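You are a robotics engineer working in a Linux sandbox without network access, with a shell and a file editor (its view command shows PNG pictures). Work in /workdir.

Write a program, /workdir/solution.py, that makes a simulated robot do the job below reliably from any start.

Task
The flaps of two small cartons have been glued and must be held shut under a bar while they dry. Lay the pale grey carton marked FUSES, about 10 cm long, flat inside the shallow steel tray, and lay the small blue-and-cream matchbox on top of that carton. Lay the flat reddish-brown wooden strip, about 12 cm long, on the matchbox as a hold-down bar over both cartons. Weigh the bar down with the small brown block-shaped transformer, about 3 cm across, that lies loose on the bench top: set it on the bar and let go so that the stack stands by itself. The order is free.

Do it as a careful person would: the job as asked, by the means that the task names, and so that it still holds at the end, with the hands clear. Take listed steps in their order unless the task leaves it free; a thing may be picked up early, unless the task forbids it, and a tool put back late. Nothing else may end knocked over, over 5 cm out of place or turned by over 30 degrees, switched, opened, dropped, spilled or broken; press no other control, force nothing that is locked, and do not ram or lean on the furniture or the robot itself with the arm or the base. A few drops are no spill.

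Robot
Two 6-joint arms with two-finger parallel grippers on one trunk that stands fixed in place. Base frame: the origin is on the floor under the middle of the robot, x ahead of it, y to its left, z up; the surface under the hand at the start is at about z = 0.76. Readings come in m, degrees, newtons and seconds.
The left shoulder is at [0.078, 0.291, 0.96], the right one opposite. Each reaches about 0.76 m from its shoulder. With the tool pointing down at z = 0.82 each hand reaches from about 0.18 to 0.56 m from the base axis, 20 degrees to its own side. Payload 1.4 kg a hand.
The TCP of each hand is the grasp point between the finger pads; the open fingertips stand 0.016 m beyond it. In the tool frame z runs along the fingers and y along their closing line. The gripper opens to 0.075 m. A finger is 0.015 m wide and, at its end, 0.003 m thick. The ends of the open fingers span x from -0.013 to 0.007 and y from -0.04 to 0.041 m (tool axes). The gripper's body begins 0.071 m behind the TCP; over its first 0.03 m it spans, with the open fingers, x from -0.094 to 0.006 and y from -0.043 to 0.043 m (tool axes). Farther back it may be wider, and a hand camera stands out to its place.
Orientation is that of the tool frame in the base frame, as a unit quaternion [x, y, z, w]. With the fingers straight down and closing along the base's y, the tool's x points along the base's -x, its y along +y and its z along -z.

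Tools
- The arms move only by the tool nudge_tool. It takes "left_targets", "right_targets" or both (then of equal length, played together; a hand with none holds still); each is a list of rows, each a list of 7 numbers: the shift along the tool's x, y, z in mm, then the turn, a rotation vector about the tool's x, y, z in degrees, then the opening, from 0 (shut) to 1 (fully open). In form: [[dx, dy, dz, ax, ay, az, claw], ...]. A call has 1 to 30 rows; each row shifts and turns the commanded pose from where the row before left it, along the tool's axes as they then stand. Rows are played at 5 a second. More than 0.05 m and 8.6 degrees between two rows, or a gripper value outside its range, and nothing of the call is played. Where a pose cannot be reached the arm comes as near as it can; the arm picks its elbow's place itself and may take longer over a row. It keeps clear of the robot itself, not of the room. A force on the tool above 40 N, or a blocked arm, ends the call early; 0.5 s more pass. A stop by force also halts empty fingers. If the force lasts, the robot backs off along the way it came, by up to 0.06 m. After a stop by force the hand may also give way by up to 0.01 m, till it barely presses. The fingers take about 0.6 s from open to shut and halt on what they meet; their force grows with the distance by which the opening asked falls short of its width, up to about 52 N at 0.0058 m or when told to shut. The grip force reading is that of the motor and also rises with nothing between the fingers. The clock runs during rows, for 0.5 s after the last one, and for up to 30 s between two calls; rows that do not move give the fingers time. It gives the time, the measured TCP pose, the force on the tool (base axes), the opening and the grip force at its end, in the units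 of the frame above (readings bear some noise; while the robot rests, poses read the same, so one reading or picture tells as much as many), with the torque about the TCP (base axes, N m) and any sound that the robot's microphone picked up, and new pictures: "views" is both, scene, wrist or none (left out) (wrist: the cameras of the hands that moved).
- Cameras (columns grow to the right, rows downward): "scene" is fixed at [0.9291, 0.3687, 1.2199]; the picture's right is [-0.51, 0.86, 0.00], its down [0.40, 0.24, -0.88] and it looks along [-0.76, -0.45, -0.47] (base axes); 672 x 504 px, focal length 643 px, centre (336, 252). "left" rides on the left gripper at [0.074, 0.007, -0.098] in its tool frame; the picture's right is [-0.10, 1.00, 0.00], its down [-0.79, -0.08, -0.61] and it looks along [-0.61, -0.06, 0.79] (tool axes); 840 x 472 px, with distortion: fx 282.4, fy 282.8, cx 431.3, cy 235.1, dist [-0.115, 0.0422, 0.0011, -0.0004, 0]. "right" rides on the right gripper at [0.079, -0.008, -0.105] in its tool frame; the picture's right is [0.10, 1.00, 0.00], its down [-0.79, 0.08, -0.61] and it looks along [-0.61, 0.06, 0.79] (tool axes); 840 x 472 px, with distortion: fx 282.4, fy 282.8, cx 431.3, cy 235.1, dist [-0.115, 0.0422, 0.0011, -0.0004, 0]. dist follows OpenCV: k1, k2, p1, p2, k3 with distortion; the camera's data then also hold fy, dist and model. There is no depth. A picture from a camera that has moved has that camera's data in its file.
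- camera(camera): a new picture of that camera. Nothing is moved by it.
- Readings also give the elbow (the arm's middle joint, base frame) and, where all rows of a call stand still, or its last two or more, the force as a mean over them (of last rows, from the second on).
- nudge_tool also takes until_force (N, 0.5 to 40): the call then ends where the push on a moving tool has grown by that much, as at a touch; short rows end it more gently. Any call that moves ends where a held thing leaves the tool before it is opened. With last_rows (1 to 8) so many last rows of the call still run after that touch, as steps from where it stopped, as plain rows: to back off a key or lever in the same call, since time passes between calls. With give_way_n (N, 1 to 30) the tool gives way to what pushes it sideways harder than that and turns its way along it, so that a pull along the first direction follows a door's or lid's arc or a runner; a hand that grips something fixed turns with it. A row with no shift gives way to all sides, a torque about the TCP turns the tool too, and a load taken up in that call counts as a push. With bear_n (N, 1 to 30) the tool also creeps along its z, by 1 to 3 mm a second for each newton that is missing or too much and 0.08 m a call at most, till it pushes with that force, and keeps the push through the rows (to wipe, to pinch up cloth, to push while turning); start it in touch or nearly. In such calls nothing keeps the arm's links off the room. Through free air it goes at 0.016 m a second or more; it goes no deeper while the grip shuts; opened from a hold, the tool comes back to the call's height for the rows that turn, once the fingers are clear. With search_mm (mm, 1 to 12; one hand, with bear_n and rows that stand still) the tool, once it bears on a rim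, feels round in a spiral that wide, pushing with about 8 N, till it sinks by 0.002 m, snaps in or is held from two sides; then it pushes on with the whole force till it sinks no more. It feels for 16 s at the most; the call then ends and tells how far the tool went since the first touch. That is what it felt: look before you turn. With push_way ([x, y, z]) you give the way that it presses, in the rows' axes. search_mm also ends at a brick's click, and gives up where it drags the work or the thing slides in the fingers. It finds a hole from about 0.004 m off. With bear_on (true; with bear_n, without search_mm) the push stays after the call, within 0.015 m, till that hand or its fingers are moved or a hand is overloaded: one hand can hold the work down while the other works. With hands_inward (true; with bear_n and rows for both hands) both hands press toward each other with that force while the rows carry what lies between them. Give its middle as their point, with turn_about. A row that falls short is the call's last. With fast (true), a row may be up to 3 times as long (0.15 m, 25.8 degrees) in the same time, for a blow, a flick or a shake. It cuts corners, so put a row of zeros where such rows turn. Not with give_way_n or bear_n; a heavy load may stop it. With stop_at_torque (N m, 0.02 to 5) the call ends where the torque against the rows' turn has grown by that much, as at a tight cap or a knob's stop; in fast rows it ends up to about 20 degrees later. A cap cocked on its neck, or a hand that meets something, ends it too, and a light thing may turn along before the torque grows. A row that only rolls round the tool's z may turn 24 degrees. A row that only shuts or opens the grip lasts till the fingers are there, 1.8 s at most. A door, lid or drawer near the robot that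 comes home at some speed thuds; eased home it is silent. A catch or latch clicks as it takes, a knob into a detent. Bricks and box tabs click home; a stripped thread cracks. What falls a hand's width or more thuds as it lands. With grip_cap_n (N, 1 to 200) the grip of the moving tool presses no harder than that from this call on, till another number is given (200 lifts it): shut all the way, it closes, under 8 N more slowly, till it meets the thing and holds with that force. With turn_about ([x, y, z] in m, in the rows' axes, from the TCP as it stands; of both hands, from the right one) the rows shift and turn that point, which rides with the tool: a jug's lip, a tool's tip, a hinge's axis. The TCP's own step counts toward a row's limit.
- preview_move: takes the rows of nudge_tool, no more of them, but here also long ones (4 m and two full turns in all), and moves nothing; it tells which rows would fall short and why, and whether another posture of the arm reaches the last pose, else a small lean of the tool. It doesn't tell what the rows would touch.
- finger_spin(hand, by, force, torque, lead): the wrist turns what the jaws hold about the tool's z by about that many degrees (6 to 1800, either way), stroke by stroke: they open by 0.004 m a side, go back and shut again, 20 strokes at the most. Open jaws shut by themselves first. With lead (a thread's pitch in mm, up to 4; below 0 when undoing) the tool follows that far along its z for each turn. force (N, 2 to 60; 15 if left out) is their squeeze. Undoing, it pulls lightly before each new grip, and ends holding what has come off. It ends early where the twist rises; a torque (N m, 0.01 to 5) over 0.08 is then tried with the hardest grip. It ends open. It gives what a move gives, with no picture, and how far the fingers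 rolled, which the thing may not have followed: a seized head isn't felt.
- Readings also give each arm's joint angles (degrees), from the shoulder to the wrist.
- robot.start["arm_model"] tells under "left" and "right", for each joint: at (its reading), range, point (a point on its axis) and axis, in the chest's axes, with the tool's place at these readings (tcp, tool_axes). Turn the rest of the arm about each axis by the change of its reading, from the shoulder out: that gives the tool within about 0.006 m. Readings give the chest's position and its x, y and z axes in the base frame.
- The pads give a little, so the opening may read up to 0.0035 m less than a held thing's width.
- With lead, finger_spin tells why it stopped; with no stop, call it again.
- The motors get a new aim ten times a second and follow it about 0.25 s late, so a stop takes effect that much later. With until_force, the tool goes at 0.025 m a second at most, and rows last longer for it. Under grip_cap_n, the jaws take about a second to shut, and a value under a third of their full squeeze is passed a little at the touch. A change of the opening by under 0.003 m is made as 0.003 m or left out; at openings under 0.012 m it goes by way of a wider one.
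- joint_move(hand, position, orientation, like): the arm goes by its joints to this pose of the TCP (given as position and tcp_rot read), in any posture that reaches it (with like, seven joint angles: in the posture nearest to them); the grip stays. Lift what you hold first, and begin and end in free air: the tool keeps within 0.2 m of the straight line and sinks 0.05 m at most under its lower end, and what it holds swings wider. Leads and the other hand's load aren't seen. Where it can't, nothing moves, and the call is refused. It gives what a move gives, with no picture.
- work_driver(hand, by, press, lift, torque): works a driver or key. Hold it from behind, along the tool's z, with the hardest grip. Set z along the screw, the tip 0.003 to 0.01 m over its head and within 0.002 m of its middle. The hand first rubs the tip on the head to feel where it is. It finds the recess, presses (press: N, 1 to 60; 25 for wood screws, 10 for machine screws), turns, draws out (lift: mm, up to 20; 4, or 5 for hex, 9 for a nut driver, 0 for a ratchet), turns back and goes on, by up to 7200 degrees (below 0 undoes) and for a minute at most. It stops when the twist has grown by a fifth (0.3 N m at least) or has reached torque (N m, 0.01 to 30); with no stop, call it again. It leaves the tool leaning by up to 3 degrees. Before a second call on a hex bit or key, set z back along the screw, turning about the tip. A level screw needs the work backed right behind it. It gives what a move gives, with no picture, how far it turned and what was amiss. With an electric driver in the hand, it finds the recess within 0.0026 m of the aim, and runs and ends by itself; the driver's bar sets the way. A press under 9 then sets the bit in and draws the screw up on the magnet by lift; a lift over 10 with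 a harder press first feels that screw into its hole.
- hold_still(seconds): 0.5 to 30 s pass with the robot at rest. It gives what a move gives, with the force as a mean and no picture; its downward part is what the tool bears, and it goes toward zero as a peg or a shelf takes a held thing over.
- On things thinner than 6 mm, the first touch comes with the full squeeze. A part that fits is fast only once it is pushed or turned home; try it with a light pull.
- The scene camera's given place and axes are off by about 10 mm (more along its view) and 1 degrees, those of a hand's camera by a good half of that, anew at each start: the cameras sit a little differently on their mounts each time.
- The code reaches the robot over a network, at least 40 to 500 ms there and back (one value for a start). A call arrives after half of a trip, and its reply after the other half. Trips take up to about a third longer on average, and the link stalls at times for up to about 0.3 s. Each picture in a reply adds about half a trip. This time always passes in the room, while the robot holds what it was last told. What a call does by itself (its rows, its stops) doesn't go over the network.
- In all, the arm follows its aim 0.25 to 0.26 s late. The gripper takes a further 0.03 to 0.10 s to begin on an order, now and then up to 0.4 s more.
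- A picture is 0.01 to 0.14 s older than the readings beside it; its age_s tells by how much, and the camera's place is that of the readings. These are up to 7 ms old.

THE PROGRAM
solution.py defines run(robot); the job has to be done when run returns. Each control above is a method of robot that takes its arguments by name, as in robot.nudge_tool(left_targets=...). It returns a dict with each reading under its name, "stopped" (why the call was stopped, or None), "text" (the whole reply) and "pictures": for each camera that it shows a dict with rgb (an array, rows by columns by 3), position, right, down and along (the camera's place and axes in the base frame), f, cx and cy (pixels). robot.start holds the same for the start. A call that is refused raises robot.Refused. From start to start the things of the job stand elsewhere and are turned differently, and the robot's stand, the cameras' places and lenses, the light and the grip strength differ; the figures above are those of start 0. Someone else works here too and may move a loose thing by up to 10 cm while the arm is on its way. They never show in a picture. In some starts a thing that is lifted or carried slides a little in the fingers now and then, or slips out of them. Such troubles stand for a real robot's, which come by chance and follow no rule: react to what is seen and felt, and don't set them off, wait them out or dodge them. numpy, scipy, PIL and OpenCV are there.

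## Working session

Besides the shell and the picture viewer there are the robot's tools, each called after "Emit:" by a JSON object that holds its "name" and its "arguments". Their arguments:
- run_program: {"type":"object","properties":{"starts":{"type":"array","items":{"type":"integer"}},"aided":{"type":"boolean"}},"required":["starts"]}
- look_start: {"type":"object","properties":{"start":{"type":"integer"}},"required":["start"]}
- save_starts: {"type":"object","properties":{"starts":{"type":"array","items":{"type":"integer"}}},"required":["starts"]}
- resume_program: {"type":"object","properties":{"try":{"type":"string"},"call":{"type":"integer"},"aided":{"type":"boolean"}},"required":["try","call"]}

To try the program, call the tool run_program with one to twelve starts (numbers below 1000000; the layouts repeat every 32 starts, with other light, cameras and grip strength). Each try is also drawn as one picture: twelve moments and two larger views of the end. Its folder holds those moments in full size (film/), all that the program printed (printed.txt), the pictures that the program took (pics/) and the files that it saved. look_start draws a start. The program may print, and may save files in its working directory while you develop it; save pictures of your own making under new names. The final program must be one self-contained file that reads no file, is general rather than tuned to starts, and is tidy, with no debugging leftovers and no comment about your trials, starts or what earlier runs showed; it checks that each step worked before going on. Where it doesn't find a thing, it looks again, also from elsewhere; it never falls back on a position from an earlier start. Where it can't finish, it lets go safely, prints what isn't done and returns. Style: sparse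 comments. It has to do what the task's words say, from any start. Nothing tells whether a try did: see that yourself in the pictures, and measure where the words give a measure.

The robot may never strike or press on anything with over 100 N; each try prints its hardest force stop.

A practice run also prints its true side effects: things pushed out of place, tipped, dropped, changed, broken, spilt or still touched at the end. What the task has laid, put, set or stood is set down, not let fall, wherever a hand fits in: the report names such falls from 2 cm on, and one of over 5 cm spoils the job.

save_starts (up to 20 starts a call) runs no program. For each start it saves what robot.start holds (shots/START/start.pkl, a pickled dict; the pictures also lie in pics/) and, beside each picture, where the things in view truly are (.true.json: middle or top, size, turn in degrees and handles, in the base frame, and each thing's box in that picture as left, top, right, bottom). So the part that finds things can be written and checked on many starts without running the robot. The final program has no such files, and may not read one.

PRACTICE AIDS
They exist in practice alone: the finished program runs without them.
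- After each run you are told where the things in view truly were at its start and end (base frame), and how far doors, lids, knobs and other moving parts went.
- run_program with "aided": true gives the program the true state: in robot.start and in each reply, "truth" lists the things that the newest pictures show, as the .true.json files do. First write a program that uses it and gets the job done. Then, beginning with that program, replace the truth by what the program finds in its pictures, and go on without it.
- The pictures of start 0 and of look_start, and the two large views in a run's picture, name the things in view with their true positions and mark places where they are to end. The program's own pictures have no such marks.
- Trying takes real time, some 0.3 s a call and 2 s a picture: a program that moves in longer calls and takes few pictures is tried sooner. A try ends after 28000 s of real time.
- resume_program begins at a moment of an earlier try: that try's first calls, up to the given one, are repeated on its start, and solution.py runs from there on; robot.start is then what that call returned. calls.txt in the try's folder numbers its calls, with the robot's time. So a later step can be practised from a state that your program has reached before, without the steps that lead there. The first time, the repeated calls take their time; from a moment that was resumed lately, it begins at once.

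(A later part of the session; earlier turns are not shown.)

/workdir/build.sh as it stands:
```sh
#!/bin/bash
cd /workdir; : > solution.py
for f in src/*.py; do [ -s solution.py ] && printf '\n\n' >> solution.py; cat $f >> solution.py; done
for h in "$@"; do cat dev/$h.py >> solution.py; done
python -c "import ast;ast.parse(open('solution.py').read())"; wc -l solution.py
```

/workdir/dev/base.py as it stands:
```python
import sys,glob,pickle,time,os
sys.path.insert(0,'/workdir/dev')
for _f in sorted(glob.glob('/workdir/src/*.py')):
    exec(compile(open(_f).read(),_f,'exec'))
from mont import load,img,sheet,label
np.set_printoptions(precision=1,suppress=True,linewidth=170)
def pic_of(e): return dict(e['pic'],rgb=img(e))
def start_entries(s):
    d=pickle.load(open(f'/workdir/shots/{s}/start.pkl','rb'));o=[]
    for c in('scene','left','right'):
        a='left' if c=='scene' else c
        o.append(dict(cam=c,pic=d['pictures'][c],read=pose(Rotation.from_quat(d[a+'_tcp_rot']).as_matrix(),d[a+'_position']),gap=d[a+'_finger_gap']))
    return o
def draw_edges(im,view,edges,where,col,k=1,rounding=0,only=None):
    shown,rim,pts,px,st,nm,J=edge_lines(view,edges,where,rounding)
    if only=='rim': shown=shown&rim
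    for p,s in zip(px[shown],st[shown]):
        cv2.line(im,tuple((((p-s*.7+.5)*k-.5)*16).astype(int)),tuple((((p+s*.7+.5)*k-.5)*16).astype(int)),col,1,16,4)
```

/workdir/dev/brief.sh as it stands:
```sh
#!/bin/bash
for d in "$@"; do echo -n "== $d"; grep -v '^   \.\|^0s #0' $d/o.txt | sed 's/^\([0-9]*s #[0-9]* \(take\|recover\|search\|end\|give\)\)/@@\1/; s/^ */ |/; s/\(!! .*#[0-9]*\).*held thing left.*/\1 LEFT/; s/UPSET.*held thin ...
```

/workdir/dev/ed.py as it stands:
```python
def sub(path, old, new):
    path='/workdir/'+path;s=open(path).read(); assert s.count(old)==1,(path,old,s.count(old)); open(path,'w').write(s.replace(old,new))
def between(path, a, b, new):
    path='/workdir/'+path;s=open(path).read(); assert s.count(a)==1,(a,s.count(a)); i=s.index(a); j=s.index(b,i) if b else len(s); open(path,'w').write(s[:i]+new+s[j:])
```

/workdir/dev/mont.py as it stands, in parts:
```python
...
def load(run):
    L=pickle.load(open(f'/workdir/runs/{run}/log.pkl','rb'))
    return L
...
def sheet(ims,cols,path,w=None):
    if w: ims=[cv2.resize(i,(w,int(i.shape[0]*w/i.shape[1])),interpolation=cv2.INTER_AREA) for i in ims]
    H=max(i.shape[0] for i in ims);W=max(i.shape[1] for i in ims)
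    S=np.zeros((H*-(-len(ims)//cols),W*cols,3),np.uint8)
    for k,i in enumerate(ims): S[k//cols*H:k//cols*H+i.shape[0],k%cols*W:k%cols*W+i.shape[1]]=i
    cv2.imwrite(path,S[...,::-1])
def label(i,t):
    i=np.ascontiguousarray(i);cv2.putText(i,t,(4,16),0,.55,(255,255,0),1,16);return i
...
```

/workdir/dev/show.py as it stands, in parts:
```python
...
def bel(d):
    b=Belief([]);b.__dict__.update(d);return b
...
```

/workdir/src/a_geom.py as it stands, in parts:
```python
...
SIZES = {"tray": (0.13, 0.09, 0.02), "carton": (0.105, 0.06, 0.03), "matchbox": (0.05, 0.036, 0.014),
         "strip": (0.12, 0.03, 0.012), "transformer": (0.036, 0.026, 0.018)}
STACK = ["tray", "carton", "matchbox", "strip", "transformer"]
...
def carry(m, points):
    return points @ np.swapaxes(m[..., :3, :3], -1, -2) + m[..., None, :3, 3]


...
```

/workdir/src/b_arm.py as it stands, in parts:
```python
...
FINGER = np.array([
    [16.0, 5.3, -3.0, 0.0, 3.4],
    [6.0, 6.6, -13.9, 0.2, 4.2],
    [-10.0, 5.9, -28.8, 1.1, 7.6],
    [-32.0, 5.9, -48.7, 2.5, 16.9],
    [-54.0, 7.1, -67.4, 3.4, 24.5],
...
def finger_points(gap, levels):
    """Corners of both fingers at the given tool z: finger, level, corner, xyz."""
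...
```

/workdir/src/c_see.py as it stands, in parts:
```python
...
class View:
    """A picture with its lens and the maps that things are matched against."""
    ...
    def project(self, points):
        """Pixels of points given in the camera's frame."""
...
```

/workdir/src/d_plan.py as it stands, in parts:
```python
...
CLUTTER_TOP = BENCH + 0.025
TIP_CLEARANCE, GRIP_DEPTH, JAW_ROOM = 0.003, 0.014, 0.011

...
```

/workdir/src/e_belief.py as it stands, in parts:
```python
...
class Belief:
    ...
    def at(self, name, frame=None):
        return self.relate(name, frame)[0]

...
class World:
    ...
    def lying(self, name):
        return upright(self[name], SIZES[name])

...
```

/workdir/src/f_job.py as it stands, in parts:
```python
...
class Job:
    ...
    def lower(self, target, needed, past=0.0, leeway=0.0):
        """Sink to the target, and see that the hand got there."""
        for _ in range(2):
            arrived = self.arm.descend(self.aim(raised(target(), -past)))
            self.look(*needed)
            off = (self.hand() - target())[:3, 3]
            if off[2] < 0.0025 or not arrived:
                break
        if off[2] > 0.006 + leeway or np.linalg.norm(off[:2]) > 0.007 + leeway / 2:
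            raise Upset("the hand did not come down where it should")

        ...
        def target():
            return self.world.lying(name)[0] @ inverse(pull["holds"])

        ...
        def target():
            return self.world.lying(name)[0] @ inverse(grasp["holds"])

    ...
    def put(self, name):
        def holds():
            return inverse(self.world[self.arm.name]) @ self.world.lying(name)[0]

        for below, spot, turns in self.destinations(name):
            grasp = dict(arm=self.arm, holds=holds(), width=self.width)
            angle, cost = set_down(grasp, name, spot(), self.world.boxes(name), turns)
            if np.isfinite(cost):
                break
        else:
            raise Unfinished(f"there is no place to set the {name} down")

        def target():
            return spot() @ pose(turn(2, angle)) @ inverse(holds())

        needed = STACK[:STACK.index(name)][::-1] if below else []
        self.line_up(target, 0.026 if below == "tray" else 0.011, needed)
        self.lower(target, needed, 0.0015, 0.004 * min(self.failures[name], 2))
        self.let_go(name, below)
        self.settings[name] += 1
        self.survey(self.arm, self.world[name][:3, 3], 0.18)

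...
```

View /workdir/runs/017_start32/film.png

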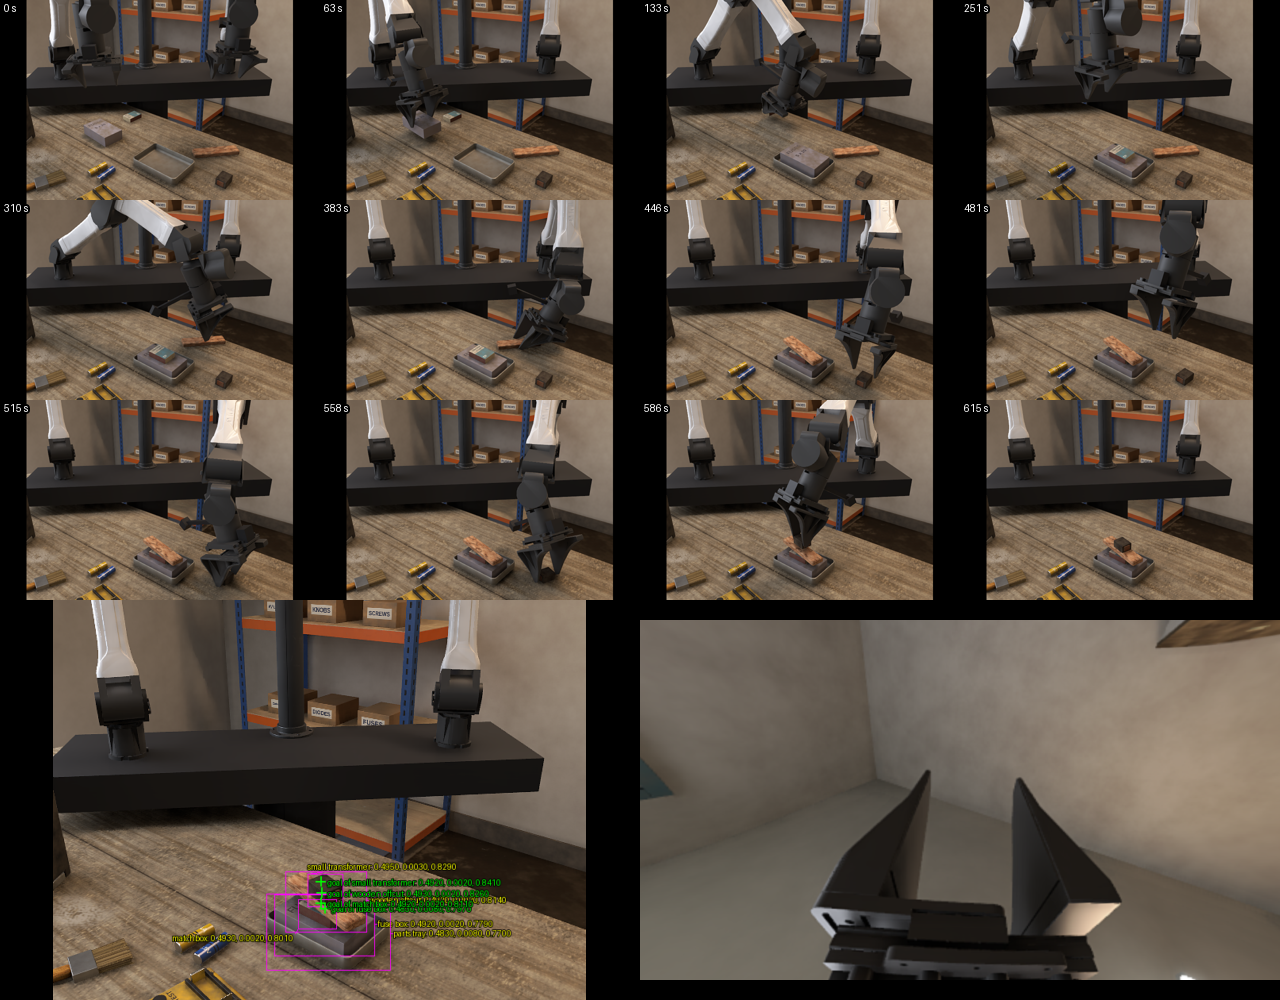

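```bash
cd /workdir/dev && cat mov.py && cat > t_shift.py <<'EOF'
from show import *
for run in sys.argv[1:]:
    L=load(run);o=''
    for i in range(2,len(L),2):
        a,b=L[i-1]['T'],L[i+1]['T'];s=''
        for n in STACK:
            if n in a and n in b and n not in [m for m in STACK if L[i]['belief']['parent'].get(m) in('left','right')] and (n=='tray' or np.linalg.norm((a[n][0]-a['tray'][0])[:2,3])<.03):
                d=(b[n][0]-a[n][0])[:3,3]*1e3
                if np.linalg.norm(d[:2])>2.2: s+=' %s%s'%(n[:3],d[:2].round().astype(int))
        if s: o+=' | @%d %s..%s%s'%(i,L[i-2]['tag'].split()[1],L[i]['tag'].split(' ',1)[1],s)
    print(run,o)
EOF
python t_shift.py $(cd ../runs; ls -d 016_* 017_*)
```

```text
from base import *
M=pickle.load(open(f'/workdir/runs/{sys.argv[1]}/mov.pkl','rb'));a,b=map(int,sys.argv[2].split('-'))
for m in M:
    if a<=m['n']<=b:
        base=np.array([.06,.3 if m['arm']=='left' else -.3,.96]);q=solve_joints(base,m['read'])[0];qt=solve_joints(base,m['told'])[0]
        print(m['n'],m['arm'][0],m['read'][:3,3]*1e3,'lag',(m['read']-m['told'])[:3,3]*1e3,'q',(q/DEG).round().astype(int),'dq',(q-qt)/DEG,'F',np.round(m['force']).astype(int))
016_start0  | @40 #105..#112 survey  car[6 9] mat[3 5] | @76 #201..#208 put transformer str[ 2 -1]
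016_start10 
016_start12  | @58 #152..#159 survey  str[ 2 -2] | @78 #206..#213 survey  str[-3 -4] tra[-2 -4]
016_start15 
016_start16  | @42 #107..#114 survey  car[2 6] mat[2 6] | @82 #212..#219 survey  str[3 5] tra[2 4]
016_start17  | @40 #103..#110 survey  car[5 5] mat[3 3] | @78 #202..#209 survey  tra[-2  1]
016_start18  | @40 #106..#113 survey  car[ 8 -6] mat[ 5 -5]
016_start5 
016_start7 
016_start9 
017_start32  | @60 #156..#163 survey  car[ 8 -7] mat[ 7 -7]
017_start33 
017_start34 
017_start35 
017_start36 
017_start37  | @38 #101..#108 survey  car[ 8 -7] mat[ 6 -6] | @62 #163..#170 survey  car[-4  4] mat[-4  4] str[-5  4] | @84 #220..#227 survey  str[5 6] tra[5 5]
017_start41  | @20 #52..#59 survey  tra[-2 -1] | @72 #193..#200 survey  str[-5 -3] tra[-4 -3]
017_start9  | @84 #223..#230 survey  str[-3 -3] tra[-3 -3]
```

```bash
cd /workdir/dev && python mov.py 016_start18 102-111; python mov.py 017_start37 96-106;  python mov.py 017_start37 215-225; grep -n "holds\|lined\|low \|down" ../runs/017_start37/o.txt | sed -n '18,30p' | cut -c1-200
```

```text
102 r [ 496.4 -137.4  810.5] lag [ 2.4 -0.1  7.1] q [ 21  48  74  46   7 -29] dq [ 0.  -1.   0.2 -0.1 -0.4 -0.1] F [1 0 1]
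103 r [ 496.4 -137.3  810.1] lag [2.2 0.  8.8] q [ 21  48  75  46   7 -29] dq [ 0.  -1.3  0.3 -0.1 -0.4 -0. ] F [2 0 3]
107 r [ 496.7 -137.2  810.4] lag [0.2 0.1 0.4] q [ 21  48  75  46   7 -29] dq [ 0.  -0.1  0.1 -0.1 -0.1  0. ] F [3 2 1]
108 r [ 496.7 -137.   810.4] lag [0.2 0.3 0.4] q [ 21  48  75  46   7 -29] dq [-0.  -0.2  0.2 -0.3  0.1  0.1] F [3 2 1]
109 r [ 493.7 -137.7  860.3] lag [ -3.   -0.7 -10.1] q [ 21  45  68  57   7 -29] dq [ 0.1  1.   0.5 -0.3 -0.1 -0.1] F [ 0  0 -2]
110 r [ 400.7 -172.9  935.1] lag [ 1.1  0.4 -2.6] q [20 28 79 70  1 -2] dq [-0.   0.5 -0.1 -0.2  0.2 -0.5] F [7 4 1]
96 r [393.1 -74.1 814.4] lag [ 1.7 -0.2  4.8] q [ 35  46  79  55   0 -13] dq [-0.  -0.9  0.3 -0.2 -0.3 -0.2] F [-2  0  2]
97 r [393.9 -73.7 811.9] lag [ 2.2 -0.5  5.3] q [ 35  46  79  55   0 -13] dq [-0.1 -1.   0.4 -0.3 -0.3 -0.3] F [-1 -1  2]
98 r [394.  -73.8 811.7] lag [ 2.5 -1.1  7.1] q [ 35  46  79  55   0 -13] dq [-0.2 -1.2  0.3  0.  -0.3 -0.3] F [ 0 -1  3]
102 r [394.5 -74.7 812.6] lag [ 0.5 -0.9  0.9] q [ 35  46  79  55   0 -12] dq [-0.1  0.  -0.3  0.4 -0.1  0.1] F [1 0 1]
103 r [393.5 -74.6 812.5] lag [-0.5 -0.8  0.8] q [ 35  46  79  55   0 -12] dq [-0.1 -0.  -0.1  0.4  0.   0.2] F [1 1 1]
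104 r [392.3 -76.  865.5] lag [-1.2 -1.4 -7. ] q [ 35  43  72  66   0 -13] dq [-0.   0.9  0.2 -0.2 -0.  -0.2] F [ 0  0 -2]
105 r [ 307.2 -129.6  938.2] lag [-0.2  3.3 -2.1] q [ 34  12 100  64   0   4] dq [ 0.5  0.9 -0.5  0.1  0.   0.1] F [3 3 0]
215 l [397.6 -83.1 849.5] lag [-1.6 -2.   6.2] q [-49  42  78  32   5 -11] dq [-0.1 -0.6 -0.3  0.6 -0.4 -0.3] F [1 0 2]
216 l [396.4 -82.  846.1] lag [-2.4 -0.9  5.8] q [-49  42  79  31   5 -11] dq [-0.1 -0.8  0.1  0.5 -0.4 -0.3] F [ 1 -1  2]
217 l [396.5 -82.1 845.4] lag [-2.5 -0.6  7. ] q [-50  42  79  32   6 -11] dq [-0.1 -0.9 -0.   0.8 -0.3 -0.3] F [-1  2  2]
221 l [396.7 -82.5 846.1] lag [ 0.1 -0.3  0.7] q [-50  42  79  31   5 -11] dq [ 0.  -0.  -0.1  0.1 -0.1 -0. ] F [ 5 -5  0]
222 l [396.7 -83.1 846.1] lag [ 0.1 -0.9  0.7] q [-50  42  79  31   5 -11] dq [ 0.  -0.1  0.1 -0.2 -0.3  0.1] F [ 1 -2  0]
223 l [395.3 -81.8 896. ] lag [ -1.4   1.3 -10.1] q [-50  40  71  43   5 -11] dq [-0.   1.   0.2 -0.1 -0.  -0. ] F [ 0  0 -2]
224 l [327.1  -6.3 934.1] lag [-0.9 -0.2 -8.7] q [-49  35  68  70   1  -2] dq [-0.1  1.1  0.3 -0.3  0.2 -0.4] F [ 1 -2 -2]
77:   .down 158s #98 False [0 -1 2]
81:   .  holds [-2 0 10] lean -0.6 gap 0.0352
82:   low [0 -1 1] rel [0 -1 23] true [0 -1 22]
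103:   .lined [-1 -1 0] [0.1 0.2 0.2] E [ 3.1 -7.1  3.1  0.4  0.5 -4.3]
104:   .down 211s #136 True [0 0 -1]
107:   low [0 0 -1]
110:   .  holds [-1 0 13] lean -20.4 gap 0.0293
115:   .  holds [-1 0 13] lean -19.5 gap 0.0293
119:   .  holds [-1 0 13] lean -20.0 gap 0.0293
123:   .  holds [-1 0 13] lean -20.3 gap 0.0293
124:   .lined [2 0 2] [ 0.1 -0.2  0.2] E [ 3.3 -3.2 -1.8 -0.6 -0.5 -3.5] rel [2 0 26] true [2 0 25]
125:   .down 245s #160 False [1 0 2]
129:   .  holds [-1 0 13] lean -20.4 gap 0.0293
```

```bash
cd /workdir/dev && PYTHONPATH=. python - <<'EOF'
from ed import *
sub('src/d_plan.py','TIP_CLEARANCE, GRIP_DEPTH, JAW_ROOM = 0.003, 0.014, 0.011','TIP_CLEARANCE, GRIP_DEPTH, JAW_ROOM = 0.0038, 0.013, 0.011')
sub('src/f_job.py','''        self.lower(target, needed, 0.0015, 0.004 * min(self.failures[name], 2))
''','''        # The fingertips must open clear of the face below, or they would draw it along.
        tips = carry(target(), finger_points(self.width + JAW_ROOM, FINGER[:1, 0]))[..., 2].min()
        room = tips - spot()[2, 3] + self.world.lying(name)[1][2] / 2
        self.lower(target, needed, np.clip(room - 0.0045, -0.002, 0.001), 0.004 * min(self.failures[name], 2))
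''')
sub('src/f_job.py','''            if off[2] < 0.0025 or not arrived:''','''            if off[2] + min(past, 0) < 0.0025 or not arrived:''')
EOF
cd .. && ./build.sh hook
```

```text
1710 solution.py
```

Emit:
{"name": "run_program", "arguments": {"starts": [37,18,16,38,39,40,42,43,44,45], "aided": true}}

```text
start 37: the program ran to its end; ended at 350 s after 226 calls; force stops 0; side effects: none; picture: runs/018_start37/film.png
truly, at the start (base frame, m): fuse box middle [0.258, -0.132, 0.775], turned 79.0 degrees; parts tray middle [0.398, -0.074, 0.77], turned 52.0 degrees; matchbox middle [0.278, -0.015, 0.767], turned 40.0 degrees; wooden offcut middle [0.46, 0.076, 0.766], turned -166.0 degrees; small transformer middle [0.559, 0.064, 0.769], turned 45.0 degrees; AA battery middle [0.486, -0.221, 0.767], turned 130.0 degrees; AA battery middle [0.507, -0.2, 0.767], turned 138.0 degrees; dusting brush middle [0.535, -0.371, 0.766], turned 115.0 degrees; sprung battery contact middle [0.614, -0.178, 0.785], slid to -0.0 (shut 0.0, open 0.004); battery checker middle [0.608, -0.212, 0.775], turned -143.0 degrees
truly, at the end (base frame, m): fuse box middle [0.397, -0.074, 0.779], turned 143.0 degrees; parts tray middle [0.398, -0.074, 0.77], turned 52.0 degrees; matchbox middle [0.397, -0.075, 0.801], turned 143.0 degrees; wooden offcut middle [0.397, -0.075, 0.814], turned -128.0 degrees; small transformer middle [0.396, -0.073, 0.829], turned 53.0 degrees
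truly, parts that move: sprung battery contact slides from 0 (shut) to 4 (open) mm: -0 at the start, -0 to -0 on the way, -0 at the end; black test button slides from 0 (shut) to 1 (open) mm: -0 at the start, -0 to -0 on the way, -0 at the end; tester switch turns from -10 (shut) to 10 (open) degrees: -10 at the start, -10 to -10 on the way, -10 at the end
Done: the carton, matchbox, strip and transformer stand stacked in the tray.

start 18: the program ran to its end; ended at 378 s after 197 calls; force stops 0; side effects: none; picture: runs/018_start18/film.png
truly, at the start (base frame, m): fuse box middle [0.293, -0.268, 0.775], turned 166.0 degrees; parts tray middle [0.498, -0.137, 0.77], turned 50.0 degrees; matchbox middle [0.344, -0.071, 0.767], turned 19.0 degrees; wooden offcut middle [0.518, 0.021, 0.766], turned -128.0 degrees; small transformer middle [0.629, 0.064, 0.769], turned 45.0 degrees; AA battery middle [0.556, -0.221, 0.767], turned 130.0 degrees; AA battery middle [0.577, -0.2, 0.767], turned 138.0 degrees; dusting brush middle [0.606, -0.371, 0.766], turned 115.0 degrees; sprung battery contact middle [0.684, -0.178, 0.785], slid to -0.0 (shut 0.0, open 0.004); battery checker middle [0.679, -0.212, 0.775], turned -143.0 degrees; anode lead middle [0.528, -0.557, 0.897]; opened television middle [0.493, -0.647, 0.926], turned 78.0 degrees
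truly, at the end (base frame, m): fuse box middle [0.499, -0.141, 0.779], turned 140.0 degrees; parts tray middle [0.498, -0.137, 0.77], turned 50.0 degrees; matchbox middle [0.5, -0.139, 0.801], turned -40.0 degrees; wooden offcut middle [0.497, -0.143, 0.814], turned -133.0 degrees; small transformer middle [0.497, -0.143, 0.829], turned 47.0 degrees
truly, parts that move: sprung battery contact slides from 0 (shut) to 4 (open) mm: -0 at the start, -0 to -0 on the way, -0 at the end; black test button slides from 0 (shut) to 1 (open) mm: -0 at the start, -0 to -0 on the way, -0 at the end; tester switch turns from -10 (shut) to 10 (open) degrees: -10 at the start, -10 to -10 on the way, -10 at the end
Trying again: the right arm stopped: stopped in row 9 (right hand): the held thing left the tool; the commanded pose is now the measured one
Trying again: things have moved since the step was planned
Done: the carton, matchbox, strip and transformer stand stacked in the tray.

start 16: the program ran to its end; ended at 370 s after 238 calls; force stops 0; side effects: none; picture: runs/018_start16/film.png
truly, at the start (base frame, m): fuse box middle [0.324, -0.208, 0.775], turned -11.0 degrees; parts tray middle [0.529, -0.088, 0.77], turned -18.0 degrees; matchbox middle [0.298, 0.02, 0.767], turned 142.0 degrees; wooden offcut middle [0.397, 0.068, 0.766], turned 58.0 degrees; small transformer middle [0.559, 0.064, 0.769], turned 45.0 degrees; AA battery middle [0.486, -0.221, 0.767], turned 130.0 degrees; AA battery middle [0.507, -0.2, 0.767], turned 138.0 degrees; dusting brush middle [0.535, -0.371, 0.766], turned 115.0 degrees; black test button middle [0.601, -0.244, 0.78], slid to -0.0 (shut 0.0, open 0.001); sprung battery contact middle [0.614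, -0.178, 0.785], slid to -0.0 (shut 0.0, open 0.004); battery checker middle [0.608, -0.212, 0.775], turned -143.0 degrees; anode lead middle [0.458, -0.557, 0.897]; solder reel middle [0.679, -0.367, 0.773], turned 5.0 degrees; opened television middle [0.423, -0.647, 0.926], turned 78.0 degrees; yoke harness middle [0.446, -0.612, 0.867]; brass wool tip cleaner middle [0.746, -0.301, 0.773], turned 45.0 degrees
truly, at the end (base frame, m): fuse box middle [0.53, -0.086, 0.779], turned 72.0 degrees; parts tray middle [0.529, -0.087, 0.77], turned -18.0 degrees; matchbox middle [0.528, -0.086, 0.801], turned 72.0 degrees; wooden offcut middle [0.528, -0.087, 0.814], turned -18.0 degrees; small transformer middle [0.528, -0.087, 0.829], turned 72.0 degrees
truly, parts that move: black test button slides from 0 (shut) to 1 (open) mm: -0 at the start, -0 to -0 on the way, -0 at the end; sprung battery contact slides from 0 (shut) to 4 (open) mm: -0 at the start, -0 to -0 on the way, -0 at the end; tester switch turns from -10 (shut) to 10 (open) degrees: -10 at the start, -10 to -10 on the way, -10 at the end
Trying again: things have moved since the step was planned
Done: the carton, matchbox, strip and transformer stand stacked in the tray.

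start 38: the program ran to its end; ended at 340 s after 237 calls; force stops 0; side effects: relay tipped; picture: runs/018_start38/film.png
truly, at the start (base frame, m): fuse box middle [0.281, -0.069, 0.775], turned 57.0 degrees; parts tray middle [0.489, 0.054, 0.77], turned -48.0 degrees; matchbox middle [0.39, -0.004, 0.767], turned 84.0 degrees; wooden offcut middle [0.486, 0.168, 0.766], turned -42.0 degrees; small transformer middle [0.594, 0.099, 0.769], turned 45.0 degrees; AA battery middle [0.521, -0.186, 0.767], turned 130.0 degrees; AA battery middle [0.542, -0.164, 0.767], turned 138.0 degrees; sprung battery contact middle [0.649, -0.143, 0.785], slid to -0.0 (shut 0.0, open 0.004); battery checker middle [0.643, -0.177, 0.775], turned -143.0 degrees; dusting brush middle [0.57, -0.335, 0.766], turned 115.0 degrees
truly, at the end (base frame, m): fuse box middle [0.489, 0.055, 0.779], turned 42.0 degrees; parts tray middle [0.489, 0.054, 0.77], turned -48.0 degrees; matchbox middle [0.489, 0.057, 0.801], turned 42.0 degrees; wooden offcut middle [0.488, 0.057, 0.814], turned -49.0 degrees; small transformer middle [0.486, 0.059, 0.829], turned -140.0 degrees
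truly, parts that move: sprung battery contact slides from 0 (shut) to 4 (open) mm: -0 at the start, -0 to -0 on the way, -0 at the end
Trying again: things have moved since the step was planned
Trying again: the left arm stopped: stopped in row 8 (left hand): the held thing left the tool; the commanded pose is now the measured one
Done: the carton, matchbox, strip and transformer stand stacked in the tray.

start 39: the program ran to its end; ended at 318 s after 221 calls; force stops 0; side effects: none; picture: runs/018_start39/film.png
truly, at the start (base frame, m): fuse box middle [0.388, -0.162, 0.775], turned -22.0 degrees; parts tray middle [0.464, -0.038, 0.77], turned 118.0 degrees; matchbox middle [0.345, 0.034, 0.767], turned 106.0 degrees; wooden offcut middle [0.497, 0.142, 0.766], turned -37.0 degrees; small transformer middle [0.594, 0.099, 0.769], turned 45.0 degrees; AA battery middle [0.521, -0.186, 0.767], turned 130.0 degrees; AA battery middle [0.542, -0.164, 0.767], turned 138.0 degrees; dusting brush middle [0.57, -0.335, 0.766], turned 115.0 degrees; sprung battery contact middle [0.649, -0.143, 0.785], slid to -0.0 (shut 0.0, open 0.004); battery checker middle [0.643, -0.177, 0.775], turned -143.0 degrees; anode lead middle [0.493, -0.522, 0.897]; solder reel middle [0.714, -0.331, 0.773], turned 5.0 degrees; opened television middle [0.458, -0.611, 0.926], turned 78.0 degrees
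truly, at the end (base frame, m): fuse box middle [0.46, -0.041, 0.779], turned 28.0 degrees; parts tray middle [0.462, -0.04, 0.77], turned 118.0 degrees; matchbox middle [0.459, -0.041, 0.801], turned -152.0 degrees; wooden offcut middle [0.46, -0.041, 0.814], turned -62.0 degrees; small transformer middle [0.46, -0.039, 0.829], turned 28.0 degrees
truly, parts that move: sprung battery contact slides from 0 (shut) to 4 (open) mm: -0 at the start, -0 to -0 on the way, -0 at the end; black test button slides from 0 (shut) to 1 (open) mm: -0 at the start, -0 to -0 on the way, -0 at the end; tester switch turns from -10 (shut) to 10 (open) degrees: -10 at the start, -10 to -10 on the way, -10 at the end
Done: the carton, matchbox, strip and transformer stand stacked in the tray.

start 40: the program ran to its end; ended at 338 s after 223 calls; force stops 0; side effects: none; picture: runs/018_start40/film.png
truly, at the start (base frame, m): fuse box middle [0.424, -0.115, 0.775], turned 73.0 degrees; parts tray middle [0.598, 0.023, 0.77], turned 38.0 degrees; matchbox middle [0.303, -0.025, 0.767], turned -160.0 degrees; wooden offcut middle [0.441, 0.011, 0.766], turned -45.0 degrees; small transformer middle [0.629, 0.134, 0.769], turned 45.0 degrees; opened television middle [0.494, -0.576, 0.926], turned 78.0 degrees; anode lead middle [0.529, -0.486, 0.897]; yoke harness middle [0.517, -0.541, 0.867]; AA battery middle [0.577, -0.129, 0.767], turned 138.0 degrees; AA battery middle [0.557, -0.15, 0.767], turned 130.0 degrees; neck board harness middle [0.595, -0.585, 0.874]; TV main board middle [0.572, -0.493, 0.807], turned 78.0 degrees
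truly, at the end (base frame, m): fuse box middle [0.599, 0.024, 0.779], turned 129.0 degrees; parts tray middle [0.598, 0.023, 0.77], turned 38.0 degrees; matchbox middle [0.598, 0.025, 0.801], turned 129.0 degrees; wooden offcut middle [0.595, 0.023, 0.814], turned 39.0 degrees; small transformer middle [0.596, 0.023, 0.829], turned 54.0 degrees
truly, parts that move: sprung battery contact slides from 0 (shut) to 4 (open) mm: -0 at the start, -0 to -0 on the way, -0 at the end; black test button slides from 0 (shut) to 1 (open) mm: -0 at the start, -0 to -0 on the way, -0 at the end; tester switch turns from -10 (shut) to 10 (open) degrees: -10 at the start, -10 to -10 on the way, -10 at the end
Done: the carton, matchbox, strip and transformer stand stacked in the tray.

start 42: the program ran to its end; ended at 617 s after 426 calls; force stops 0; side effects: none; picture: runs/018_start42/film.png
truly, at the start (base frame, m): fuse box middle [0.38, -0.17, 0.775], turned -158.0 degrees; parts tray middle [0.571, -0.037, 0.77], turned -14.0 degrees; matchbox middle [0.371, -0.023, 0.767], turned -120.0 degrees; wooden offcut middle [0.5, 0.105, 0.766], turned -126.0 degrees; small transformer middle [0.629, 0.064, 0.769], turned 45.0 degrees; AA battery middle [0.556, -0.221, 0.767], turned 130.0 degrees; AA battery middle [0.577, -0.2, 0.767], turned 138.0 degrees; dusting brush middle [0.606, -0.371, 0.766], turned 115.0 degrees; sprung battery contact middle [0.684, -0.178, 0.785], slid to -0.0 (shut 0.0, open 0.004); black test button middle [0.671, -0.244, 0.78], slid to -0.0 (shut 0.0, open 0.001); battery checker middle [0.679, -0.212, 0.775], turned -143.0 degrees
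truly, at the end (base frame, m): fuse box middle [0.583, -0.026, 0.779], turned -104.0 degrees; parts tray middle [0.576, -0.035, 0.77], turned -14.0 degrees; matchbox middle [0.581, -0.026, 0.801], turned -104.0 degrees; wooden offcut middle [0.583, -0.024, 0.814], turned 167.0 degrees; small transformer middle [0.586, -0.023, 0.829], turned 16.0 degrees
truly, parts that move: sprung battery contact slides from 0 (shut) to 4 (open) mm: -0 at the start, -0 to -0 on the way, -0 at the end; black test button slides from 0 (shut) to 1 (open) mm: -0 at the start, -0 to -0 on the way, -0 at the end; tester switch turns from -10 (shut) to 10 (open) degrees: -10 at the start, -10 to -10 on the way, -10 at the end
Trying again: the hand did not come down where it should
Trying again: the hand did not come down where it should
Trying again: the hand did not come down where it should
Trying again: the right arm stopped: stopped in row 9 (right hand): the arm was blocked; the commanded pose is now the measured one
Done: the carton, matchbox, strip and transformer stand stacked in the tray.

start 43: the program ran to its end; ended at 340 s after 223 calls; force stops 0; side effects: none; picture: runs/018_start43/film.png
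truly, at the start (base frame, m): fuse box middle [0.371, -0.248, 0.775], turned 122.0 degrees; parts tray middle [0.544, 0.006, 0.77], turned -120.0 degrees; matchbox middle [0.395, -0.042, 0.767], turned 86.0 degrees; wooden offcut middle [0.494, 0.181, 0.766], turned -91.0 degrees; small transformer middle [0.594, 0.099, 0.769], turned 45.0 degrees; opened television middle [0.458, -0.611, 0.926], turned 78.0 degrees; anode lead middle [0.493, -0.521, 0.897]; yoke harness middle [0.482, -0.577, 0.867]; TV main board middle [0.537, -0.528, 0.807], turned 78.0 degrees; neck board harness middle [0.56, -0.62, 0.874]; AA battery middle [0.542, -0.164, 0.767], turned 138.0 degrees; AA battery middle [0.521, -0.186, 0.767], turned 130.0 degrees
truly, at the end (base frame, m): fuse box middle [0.544, 0.007, 0.779], turned 151.0 degrees; parts tray middle [0.545, 0.006, 0.77], turned -120.0 degrees; matchbox middle [0.545, 0.008, 0.801], turned 150.0 degrees; wooden offcut middle [0.547, 0.009, 0.814], turned 32.0 degrees; small transformer middle [0.547, 0.01, 0.829], turned 32.0 degrees
truly, parts that move: sprung battery contact slides from 0 (shut) to 4 (open) mm: -0 at the start, -0 to -0 on the way, -0 at the end; black test button slides from 0 (shut) to 1 (open) mm: -0 at the start, -0 to -0 on the way, -0 at the end; tester switch turns from -10 (shut) to 10 (open) degrees: -10 at the start, -10 to -10 on the way, -10 at the end
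Done: the carton, matchbox, strip and transformer stand stacked in the tray.

start 44: the program ran to its end; ended at 383 s after 218 calls; force stops 0; side effects: none; picture: runs/018_start44/film.png
truly, at the start (base frame, m): fuse box middle [0.267, -0.061, 0.775], turned -146.0 degrees; parts tray middle [0.482, -0.086, 0.77], turned 40.0 degrees; matchbox middle [0.327, -0.003, 0.767], turned 70.0 degrees; wooden offcut middle [0.439, 0.067, 0.766], turned 45.0 degrees; small transformer middle [0.594, 0.099, 0.769], turned 45.0 degrees; AA battery middle [0.521, -0.186, 0.767], turned 130.0 degrees; AA battery middle [0.542, -0.164, 0.767], turned 138.0 degrees; dusting brush middle [0.57, -0.335, 0.766], turned 115.0 degrees; sprung battery contact middle [0.649, -0.143, 0.785], slid to -0.0 (shut 0.0, open 0.004); black test button middle [0.636, -0.209, 0.78], slid to -0.0 (shut 0.0, open 0.001)
truly, at the end (base frame, m): fuse box middle [0.481, -0.086, 0.779], turned -50.0 degrees; parts tray middle [0.482, -0.086, 0.77], turned 40.0 degrees; matchbox middle [0.481, -0.088, 0.801], turned 130.0 degrees; wooden offcut middle [0.48, -0.089, 0.814], turned 39.0 degrees; small transformer middle [0.48, -0.089, 0.829], turned 39.0 degrees
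truly, parts that move: sprung battery contact slides from 0 (shut) to 4 (open) mm: -0 at the start, -0 to -0 on the way, -0 at the end; black test button slides from 0 (shut) to 1 (open) mm: -0 at the start, -0 to -0 on the way, -0 at the end; tester switch turns from -10 (shut) to 10 (open) degrees: -10 at the start, -10 to -10 on the way, -10 at the end
Trying again: things have moved since the step was planned
Done: the carton, matchbox, strip and transformer stand stacked in the tray.

start 45: the program ran to its end; ended at 454 s after 235 calls; force stops 0; side effects: none; picture: runs/018_start45/film.png
truly, at the start (base frame, m): fuse box middle [0.34, -0.189, 0.775], turned 21.0 degrees; parts tray middle [0.585, -0.092, 0.77], turned -48.0 degrees; matchbox middle [0.226, -0.129, 0.767], turned -10.0 degrees; wooden offcut middle [0.375, -0.027, 0.766], turned -125.0 degrees; small transformer middle [0.594, 0.028, 0.769], turned 45.0 degrees; AA battery middle [0.521, -0.256, 0.767], turned 130.0 degrees; AA battery middle [0.542, -0.235, 0.767], turned 138.0 degrees; dusting brush middle [0.57, -0.406, 0.766], turned 115.0 degrees; black test button middle [0.636, -0.279, 0.78], slid to -0.0 (shut 0.0, open 0.001); sprung battery contact middle [0.649, -0.213, 0.785], slid to -0.0 (shut 0.0, open 0.004); battery checker middle [0.643, -0.248, 0.775], turned -143.0 degrees; anode lead middle [0.493, -0.592, 0.897]; solder reel middle [0.714, -0.402, 0.773], turned 5.0 degrees; opened television middle [0.458, -0.682, 0.926], turned 78.0 degrees
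truly, at the end (base frame, m): fuse box middle [0.587, -0.093, 0.779], turned 42.0 degrees; parts tray middle [0.585, -0.092, 0.77], turned -48.0 degrees; matchbox middle [0.586, -0.092, 0.801], turned 147.0 degrees; wooden offcut middle [0.584, -0.092, 0.814], turned 162.0 degrees; small transformer middle [0.584, -0.092, 0.829], turned -4.0 degrees
truly, parts that move: black test button slides from 0 (shut) to 1 (open) mm: -0 at the start, -0 to -0 on the way, -0 at the end; sprung battery contact slides from 0 (shut) to 4 (open) mm: -0 at the start, -0 to -0 on the way, -0 at the end; tester switch turns from -10 (shut) to 10 (open) degrees: -10 at the start, -10 to -10 on the way, -10 at the end
Done: the carton, matchbox, strip and transformer stand stacked in the tray.
```

```bash
cd /workdir && ./dev/brief.sh runs/018_start{38,42} | cut -c1-620; cd dev; python t_shift.py $(cd ../runs; ls -d 018_*) | cut -c1-300
```

```text
== runs/018_start38
#5 take carton @2 |plan left lean -10 w 0.06 gap 0.075 cost 3.6 |UPSET #10 things have moved since the step was planned
#10 recover  @4
#15 take carton @6 |plan left lean -10 w 0.06 gap 0.075 cost 5.9 |low [0 0 0] |#37 put carton @14 |low [0 2 1] rel [0 2 10] true [0 1 9] |placed True rel [0 2 9] true [0 1 9] twist -1
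#61 take matchbox @22 |plan left lean -15 w 0.036 gap 0.058 cost 1.2 |low [0 2 0] |#87 put matchbox @32 |low [1 2 0] rel [0 2 22] true [0 2 22] |placed True rel [1 3 22] true [0 2 22] twist -1
#108 take strip @40 |plan left lean -20 w 0.03 gap 0.052 cost 1.7 |low [0 0 0] |#129 put strip @48 |low [0 0 0] rel [0 1 13] true [1 1 14] |placed True rel [0 1 13] true [1 1 13] twist -0
#155 take transformer @58 |plan left lean -30 w 0.026 gap 0.048 cost 2.9 |low [-1 1 0] |#175 put transformer @66 |!! #176 LEFT |
#176 recover  @66 |UPSET #176 the transformer slipped out |seek transformer True [548 100 769] up [ 0. -0.  1.] on None best 2.13 2.12 2.11 2.10 true [544 110 769] 180
#182 take transformer @68 |plan left lean -20 w 0.026 gap 0.048 cost 3.4 |low [-1 1 0] |#211 put transformer @80 |low [-2 1 1] rel [-2 1 15] true [-2 2 17] |placed True rel [-3 2 15] true [-2 2 15] twist -1
#237 end
== runs/018_start42
#5 take carton @2 |plan right lean -30 w 0.06 gap 0.075 cost 3.0
#10 take carton @4 |plan right lean -30 w 0.06 gap 0.075 cost 3.0 |low [-1 1 -1] |#35 put carton @14 |UPSET #65 the hand did not come down where it should
#65 recover  @26 |#70 put carton @28 |UPSET #98 the hand did not come down where it should
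#98 recover  @38 |#103 put carton @40 |low [4 2 3] rel [5 3 12] true [6 5 13] |placed True rel [5 3 9] true [5 3 9] twist 1
#138 take matchbox @52 |plan right lean -40 w 0.036 gap 0.058 cost 3.9 |low [-1 0 -1] |#164 put matchbox @62 |low [-1 0 3] rel [-1 0 25] true [-1 0 25] |placed True rel [-2 -1 22] true [-2 0 22] twist 0
#185 take strip @70 |plan right lean -40 w 0.03 gap 0.052 cost 4.0 |low [0 0 0] |#211 put strip @80 |low [-3 -1 2] rel [-3 -1 15] true [-4 -2 15] |placed True rel [-1 5 13] true [-5 -2 13] twist -1
#242 take transformer @92 |plan left lean -45 w 0.026 gap 0.048 cost 5.5 |low [-2 1 -2] |#263 put transformer @100 |low [0 1 1] rel [-158 -1 -44] true [-156 -1 -45] |placed False rel [-159 -2 -45] true [-156 -1 -45] twist -46
#288 take strip @110 |plan right lean -40 w 0.03 gap 0.052 cost 4.8 |low [5 4 5] |#318 put strip @122 |UPSET #338 the hand did not come down where it should
#338 recover  @130 |#343 put strip @132 |low [2 2 4] rel [2 2 17] true [1 2 17] |placed True rel [2 1 13] true [2 2 13] twist 0
#366 take transformer @140 |plan right lean -40 w 0.036 gap 0.058 cost 3.9 |!! #367 stopped in row 9 (right hand): the arm was blocked; the commanded pose is now the measured one [] |UPSET #367 the right arm stopped: stopped in row 9 (right hand): the arm was blocked; the commanded pose is now the measured one
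#367 recover  @140
#372 take transformer @142 |plan right lean -35 w 0.036 gap 0.058 cost 3.2 |low [-1 0 -1] |#398 put transformer @152 |low [4 1 3] rel [5 1 18] true [4 1 18] |placed True rel [4 1 15] true [3 1 15] twist -60
#426 end
018_start16  | @62 #160..#167 survey  str[-1 -2]
018_start18  | @14 #36..#43 recover  car[ 1 -5] | @66 #170..#175 put transformer str[-3 -4]
018_start37  | @82 #214..#221 survey  tra[-1  2]
018_start38  | @66 #175..#182 recover  str[-2 -1]
018_start39  | @24 #61..#68 survey  tra[-2 -2] car[-2 -1]
018_start40 
018_start42  | @24 #56..#65 put carton tra[4 1] | @90 #235..#242 survey  car[1 6] mat[2 6] str[1 6]
018_start43  | @22 #59..#66 survey  car[-2 -1]
018_start44 
018_start45 
```

View /workdir/runs/018_start38/film.png

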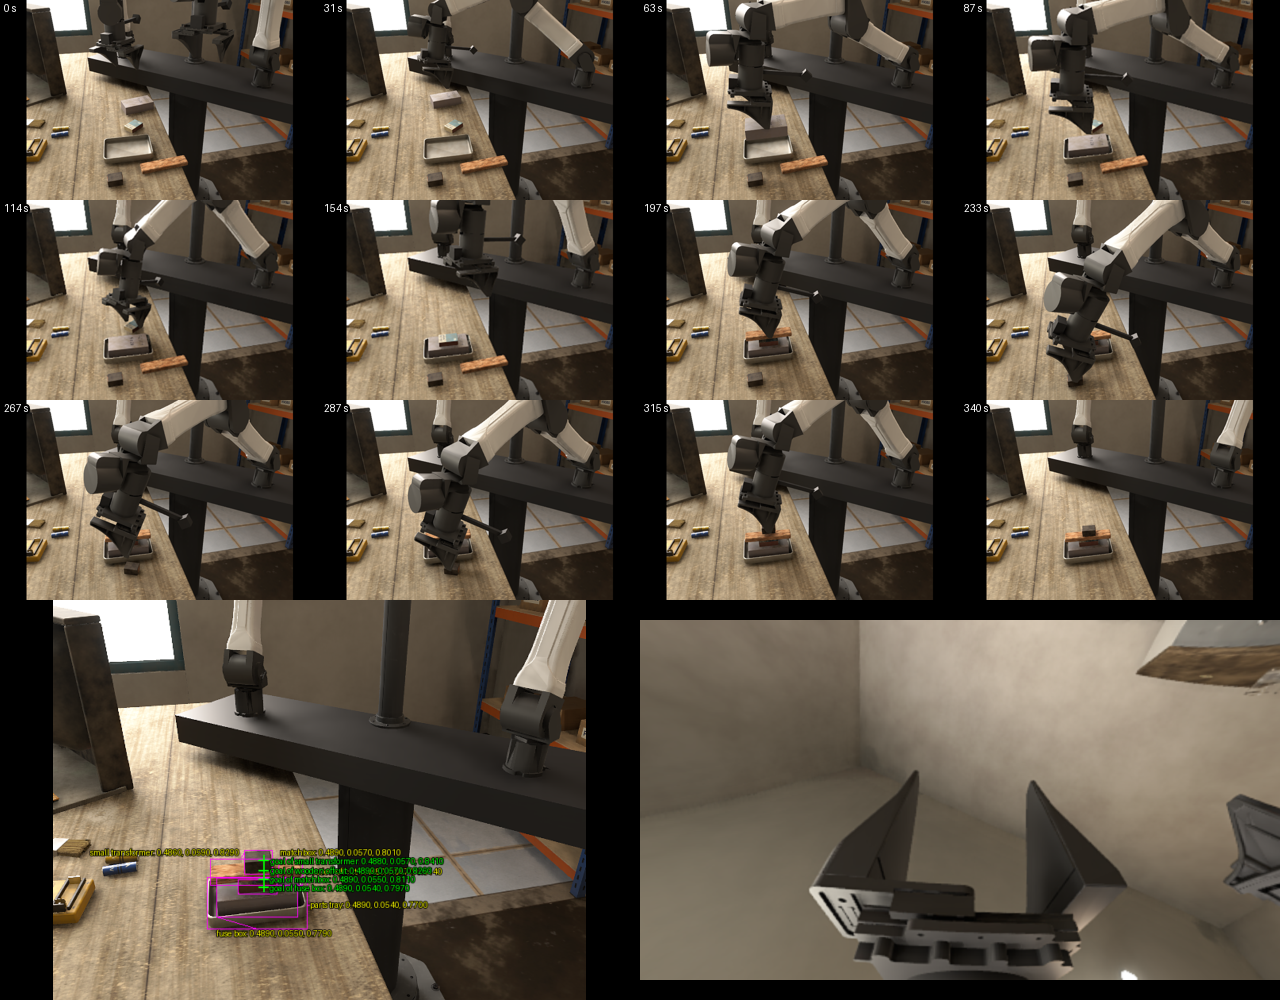

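```bash
cd /workdir && grep -l -i relay shots/*/pics/*.json start0/pics/*.json 2>/dev/null | wc -l; cat shots/*/pics/*.true.json | grep -o '"name": "[^"]*"' | sort | uniq -c | sort -rn | awk '{$1="";$2="";printf "%s;",$0}'; echo; python - <<'EOF'
import json,glob
f=sorted(glob.glob('/workdir/shots/6/pics/*scene*.true.json'))[0]
d=json.load(open(f))
for t in (d if isinstance(d,list) else d.get('things',d)):
    if 'transformer' in str(t): print(t)
EOF
cd dev; cat > t_raw.py <<'EOF'
from show import *
n=sys.argv[1];ims=[]
for a in sys.argv[2:]:
    run,ids=a.split(':');L=load(run)
    for i in map(int,ids.split(',')):
        e=L[i];v=View(pic_of(e));cam=e['cam']+' camera';A=bel(e.get('after',e['belief']));w=A.at(n,cam);c=v.project(w[:3,3]).astype(int)
        r=int(max(SIZES[n])*.75*v.focal[0]/np.linalg.norm(w[:3,3]))+4
        p=np.pad(img(e),((r,r),(r,r),(0,0)))[c[1]:c[1]+2*r,c[0]:c[0]+2*r];p=(255*(p/255.)**.6).astype(np.uint8)
        ims.append(label(cv2.resize(p,(400,400),interpolation=cv2.INTER_CUBIC),'%s %d t%s'%(run,i,e['T'].get(n,[0,'?'])[1])))
sheet(ims,4,'/workdir/out/a.png')
EOF
python t_raw.py transformer 018_start38:58,60,62,59,68,70,74,69
```

```text
0
  "AA battery";  "wooden offcut";  "small transformer";  "parts tray";  "matchbox";  "fuse box";  "dusting brush";  "battery checker";  "sprung battery contact";  "anode lead";  "black test button";  "opened television";  "yoke harness";  "solder reel";  "TV main board";  "neck board harness";  "red speaker wire";  "inner mains lead";  "brass wool tip cleaner";
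{'name': 'small transformer', 'centre': [0.594, 0.099, 0.769], 'size': [0.026, 0.036, 0.018], 'yaw': 45.0, 'tilt': 0, 'foot_top_z': [0.76, 0.778], 'box': [232, 375, 261, 398]}
```

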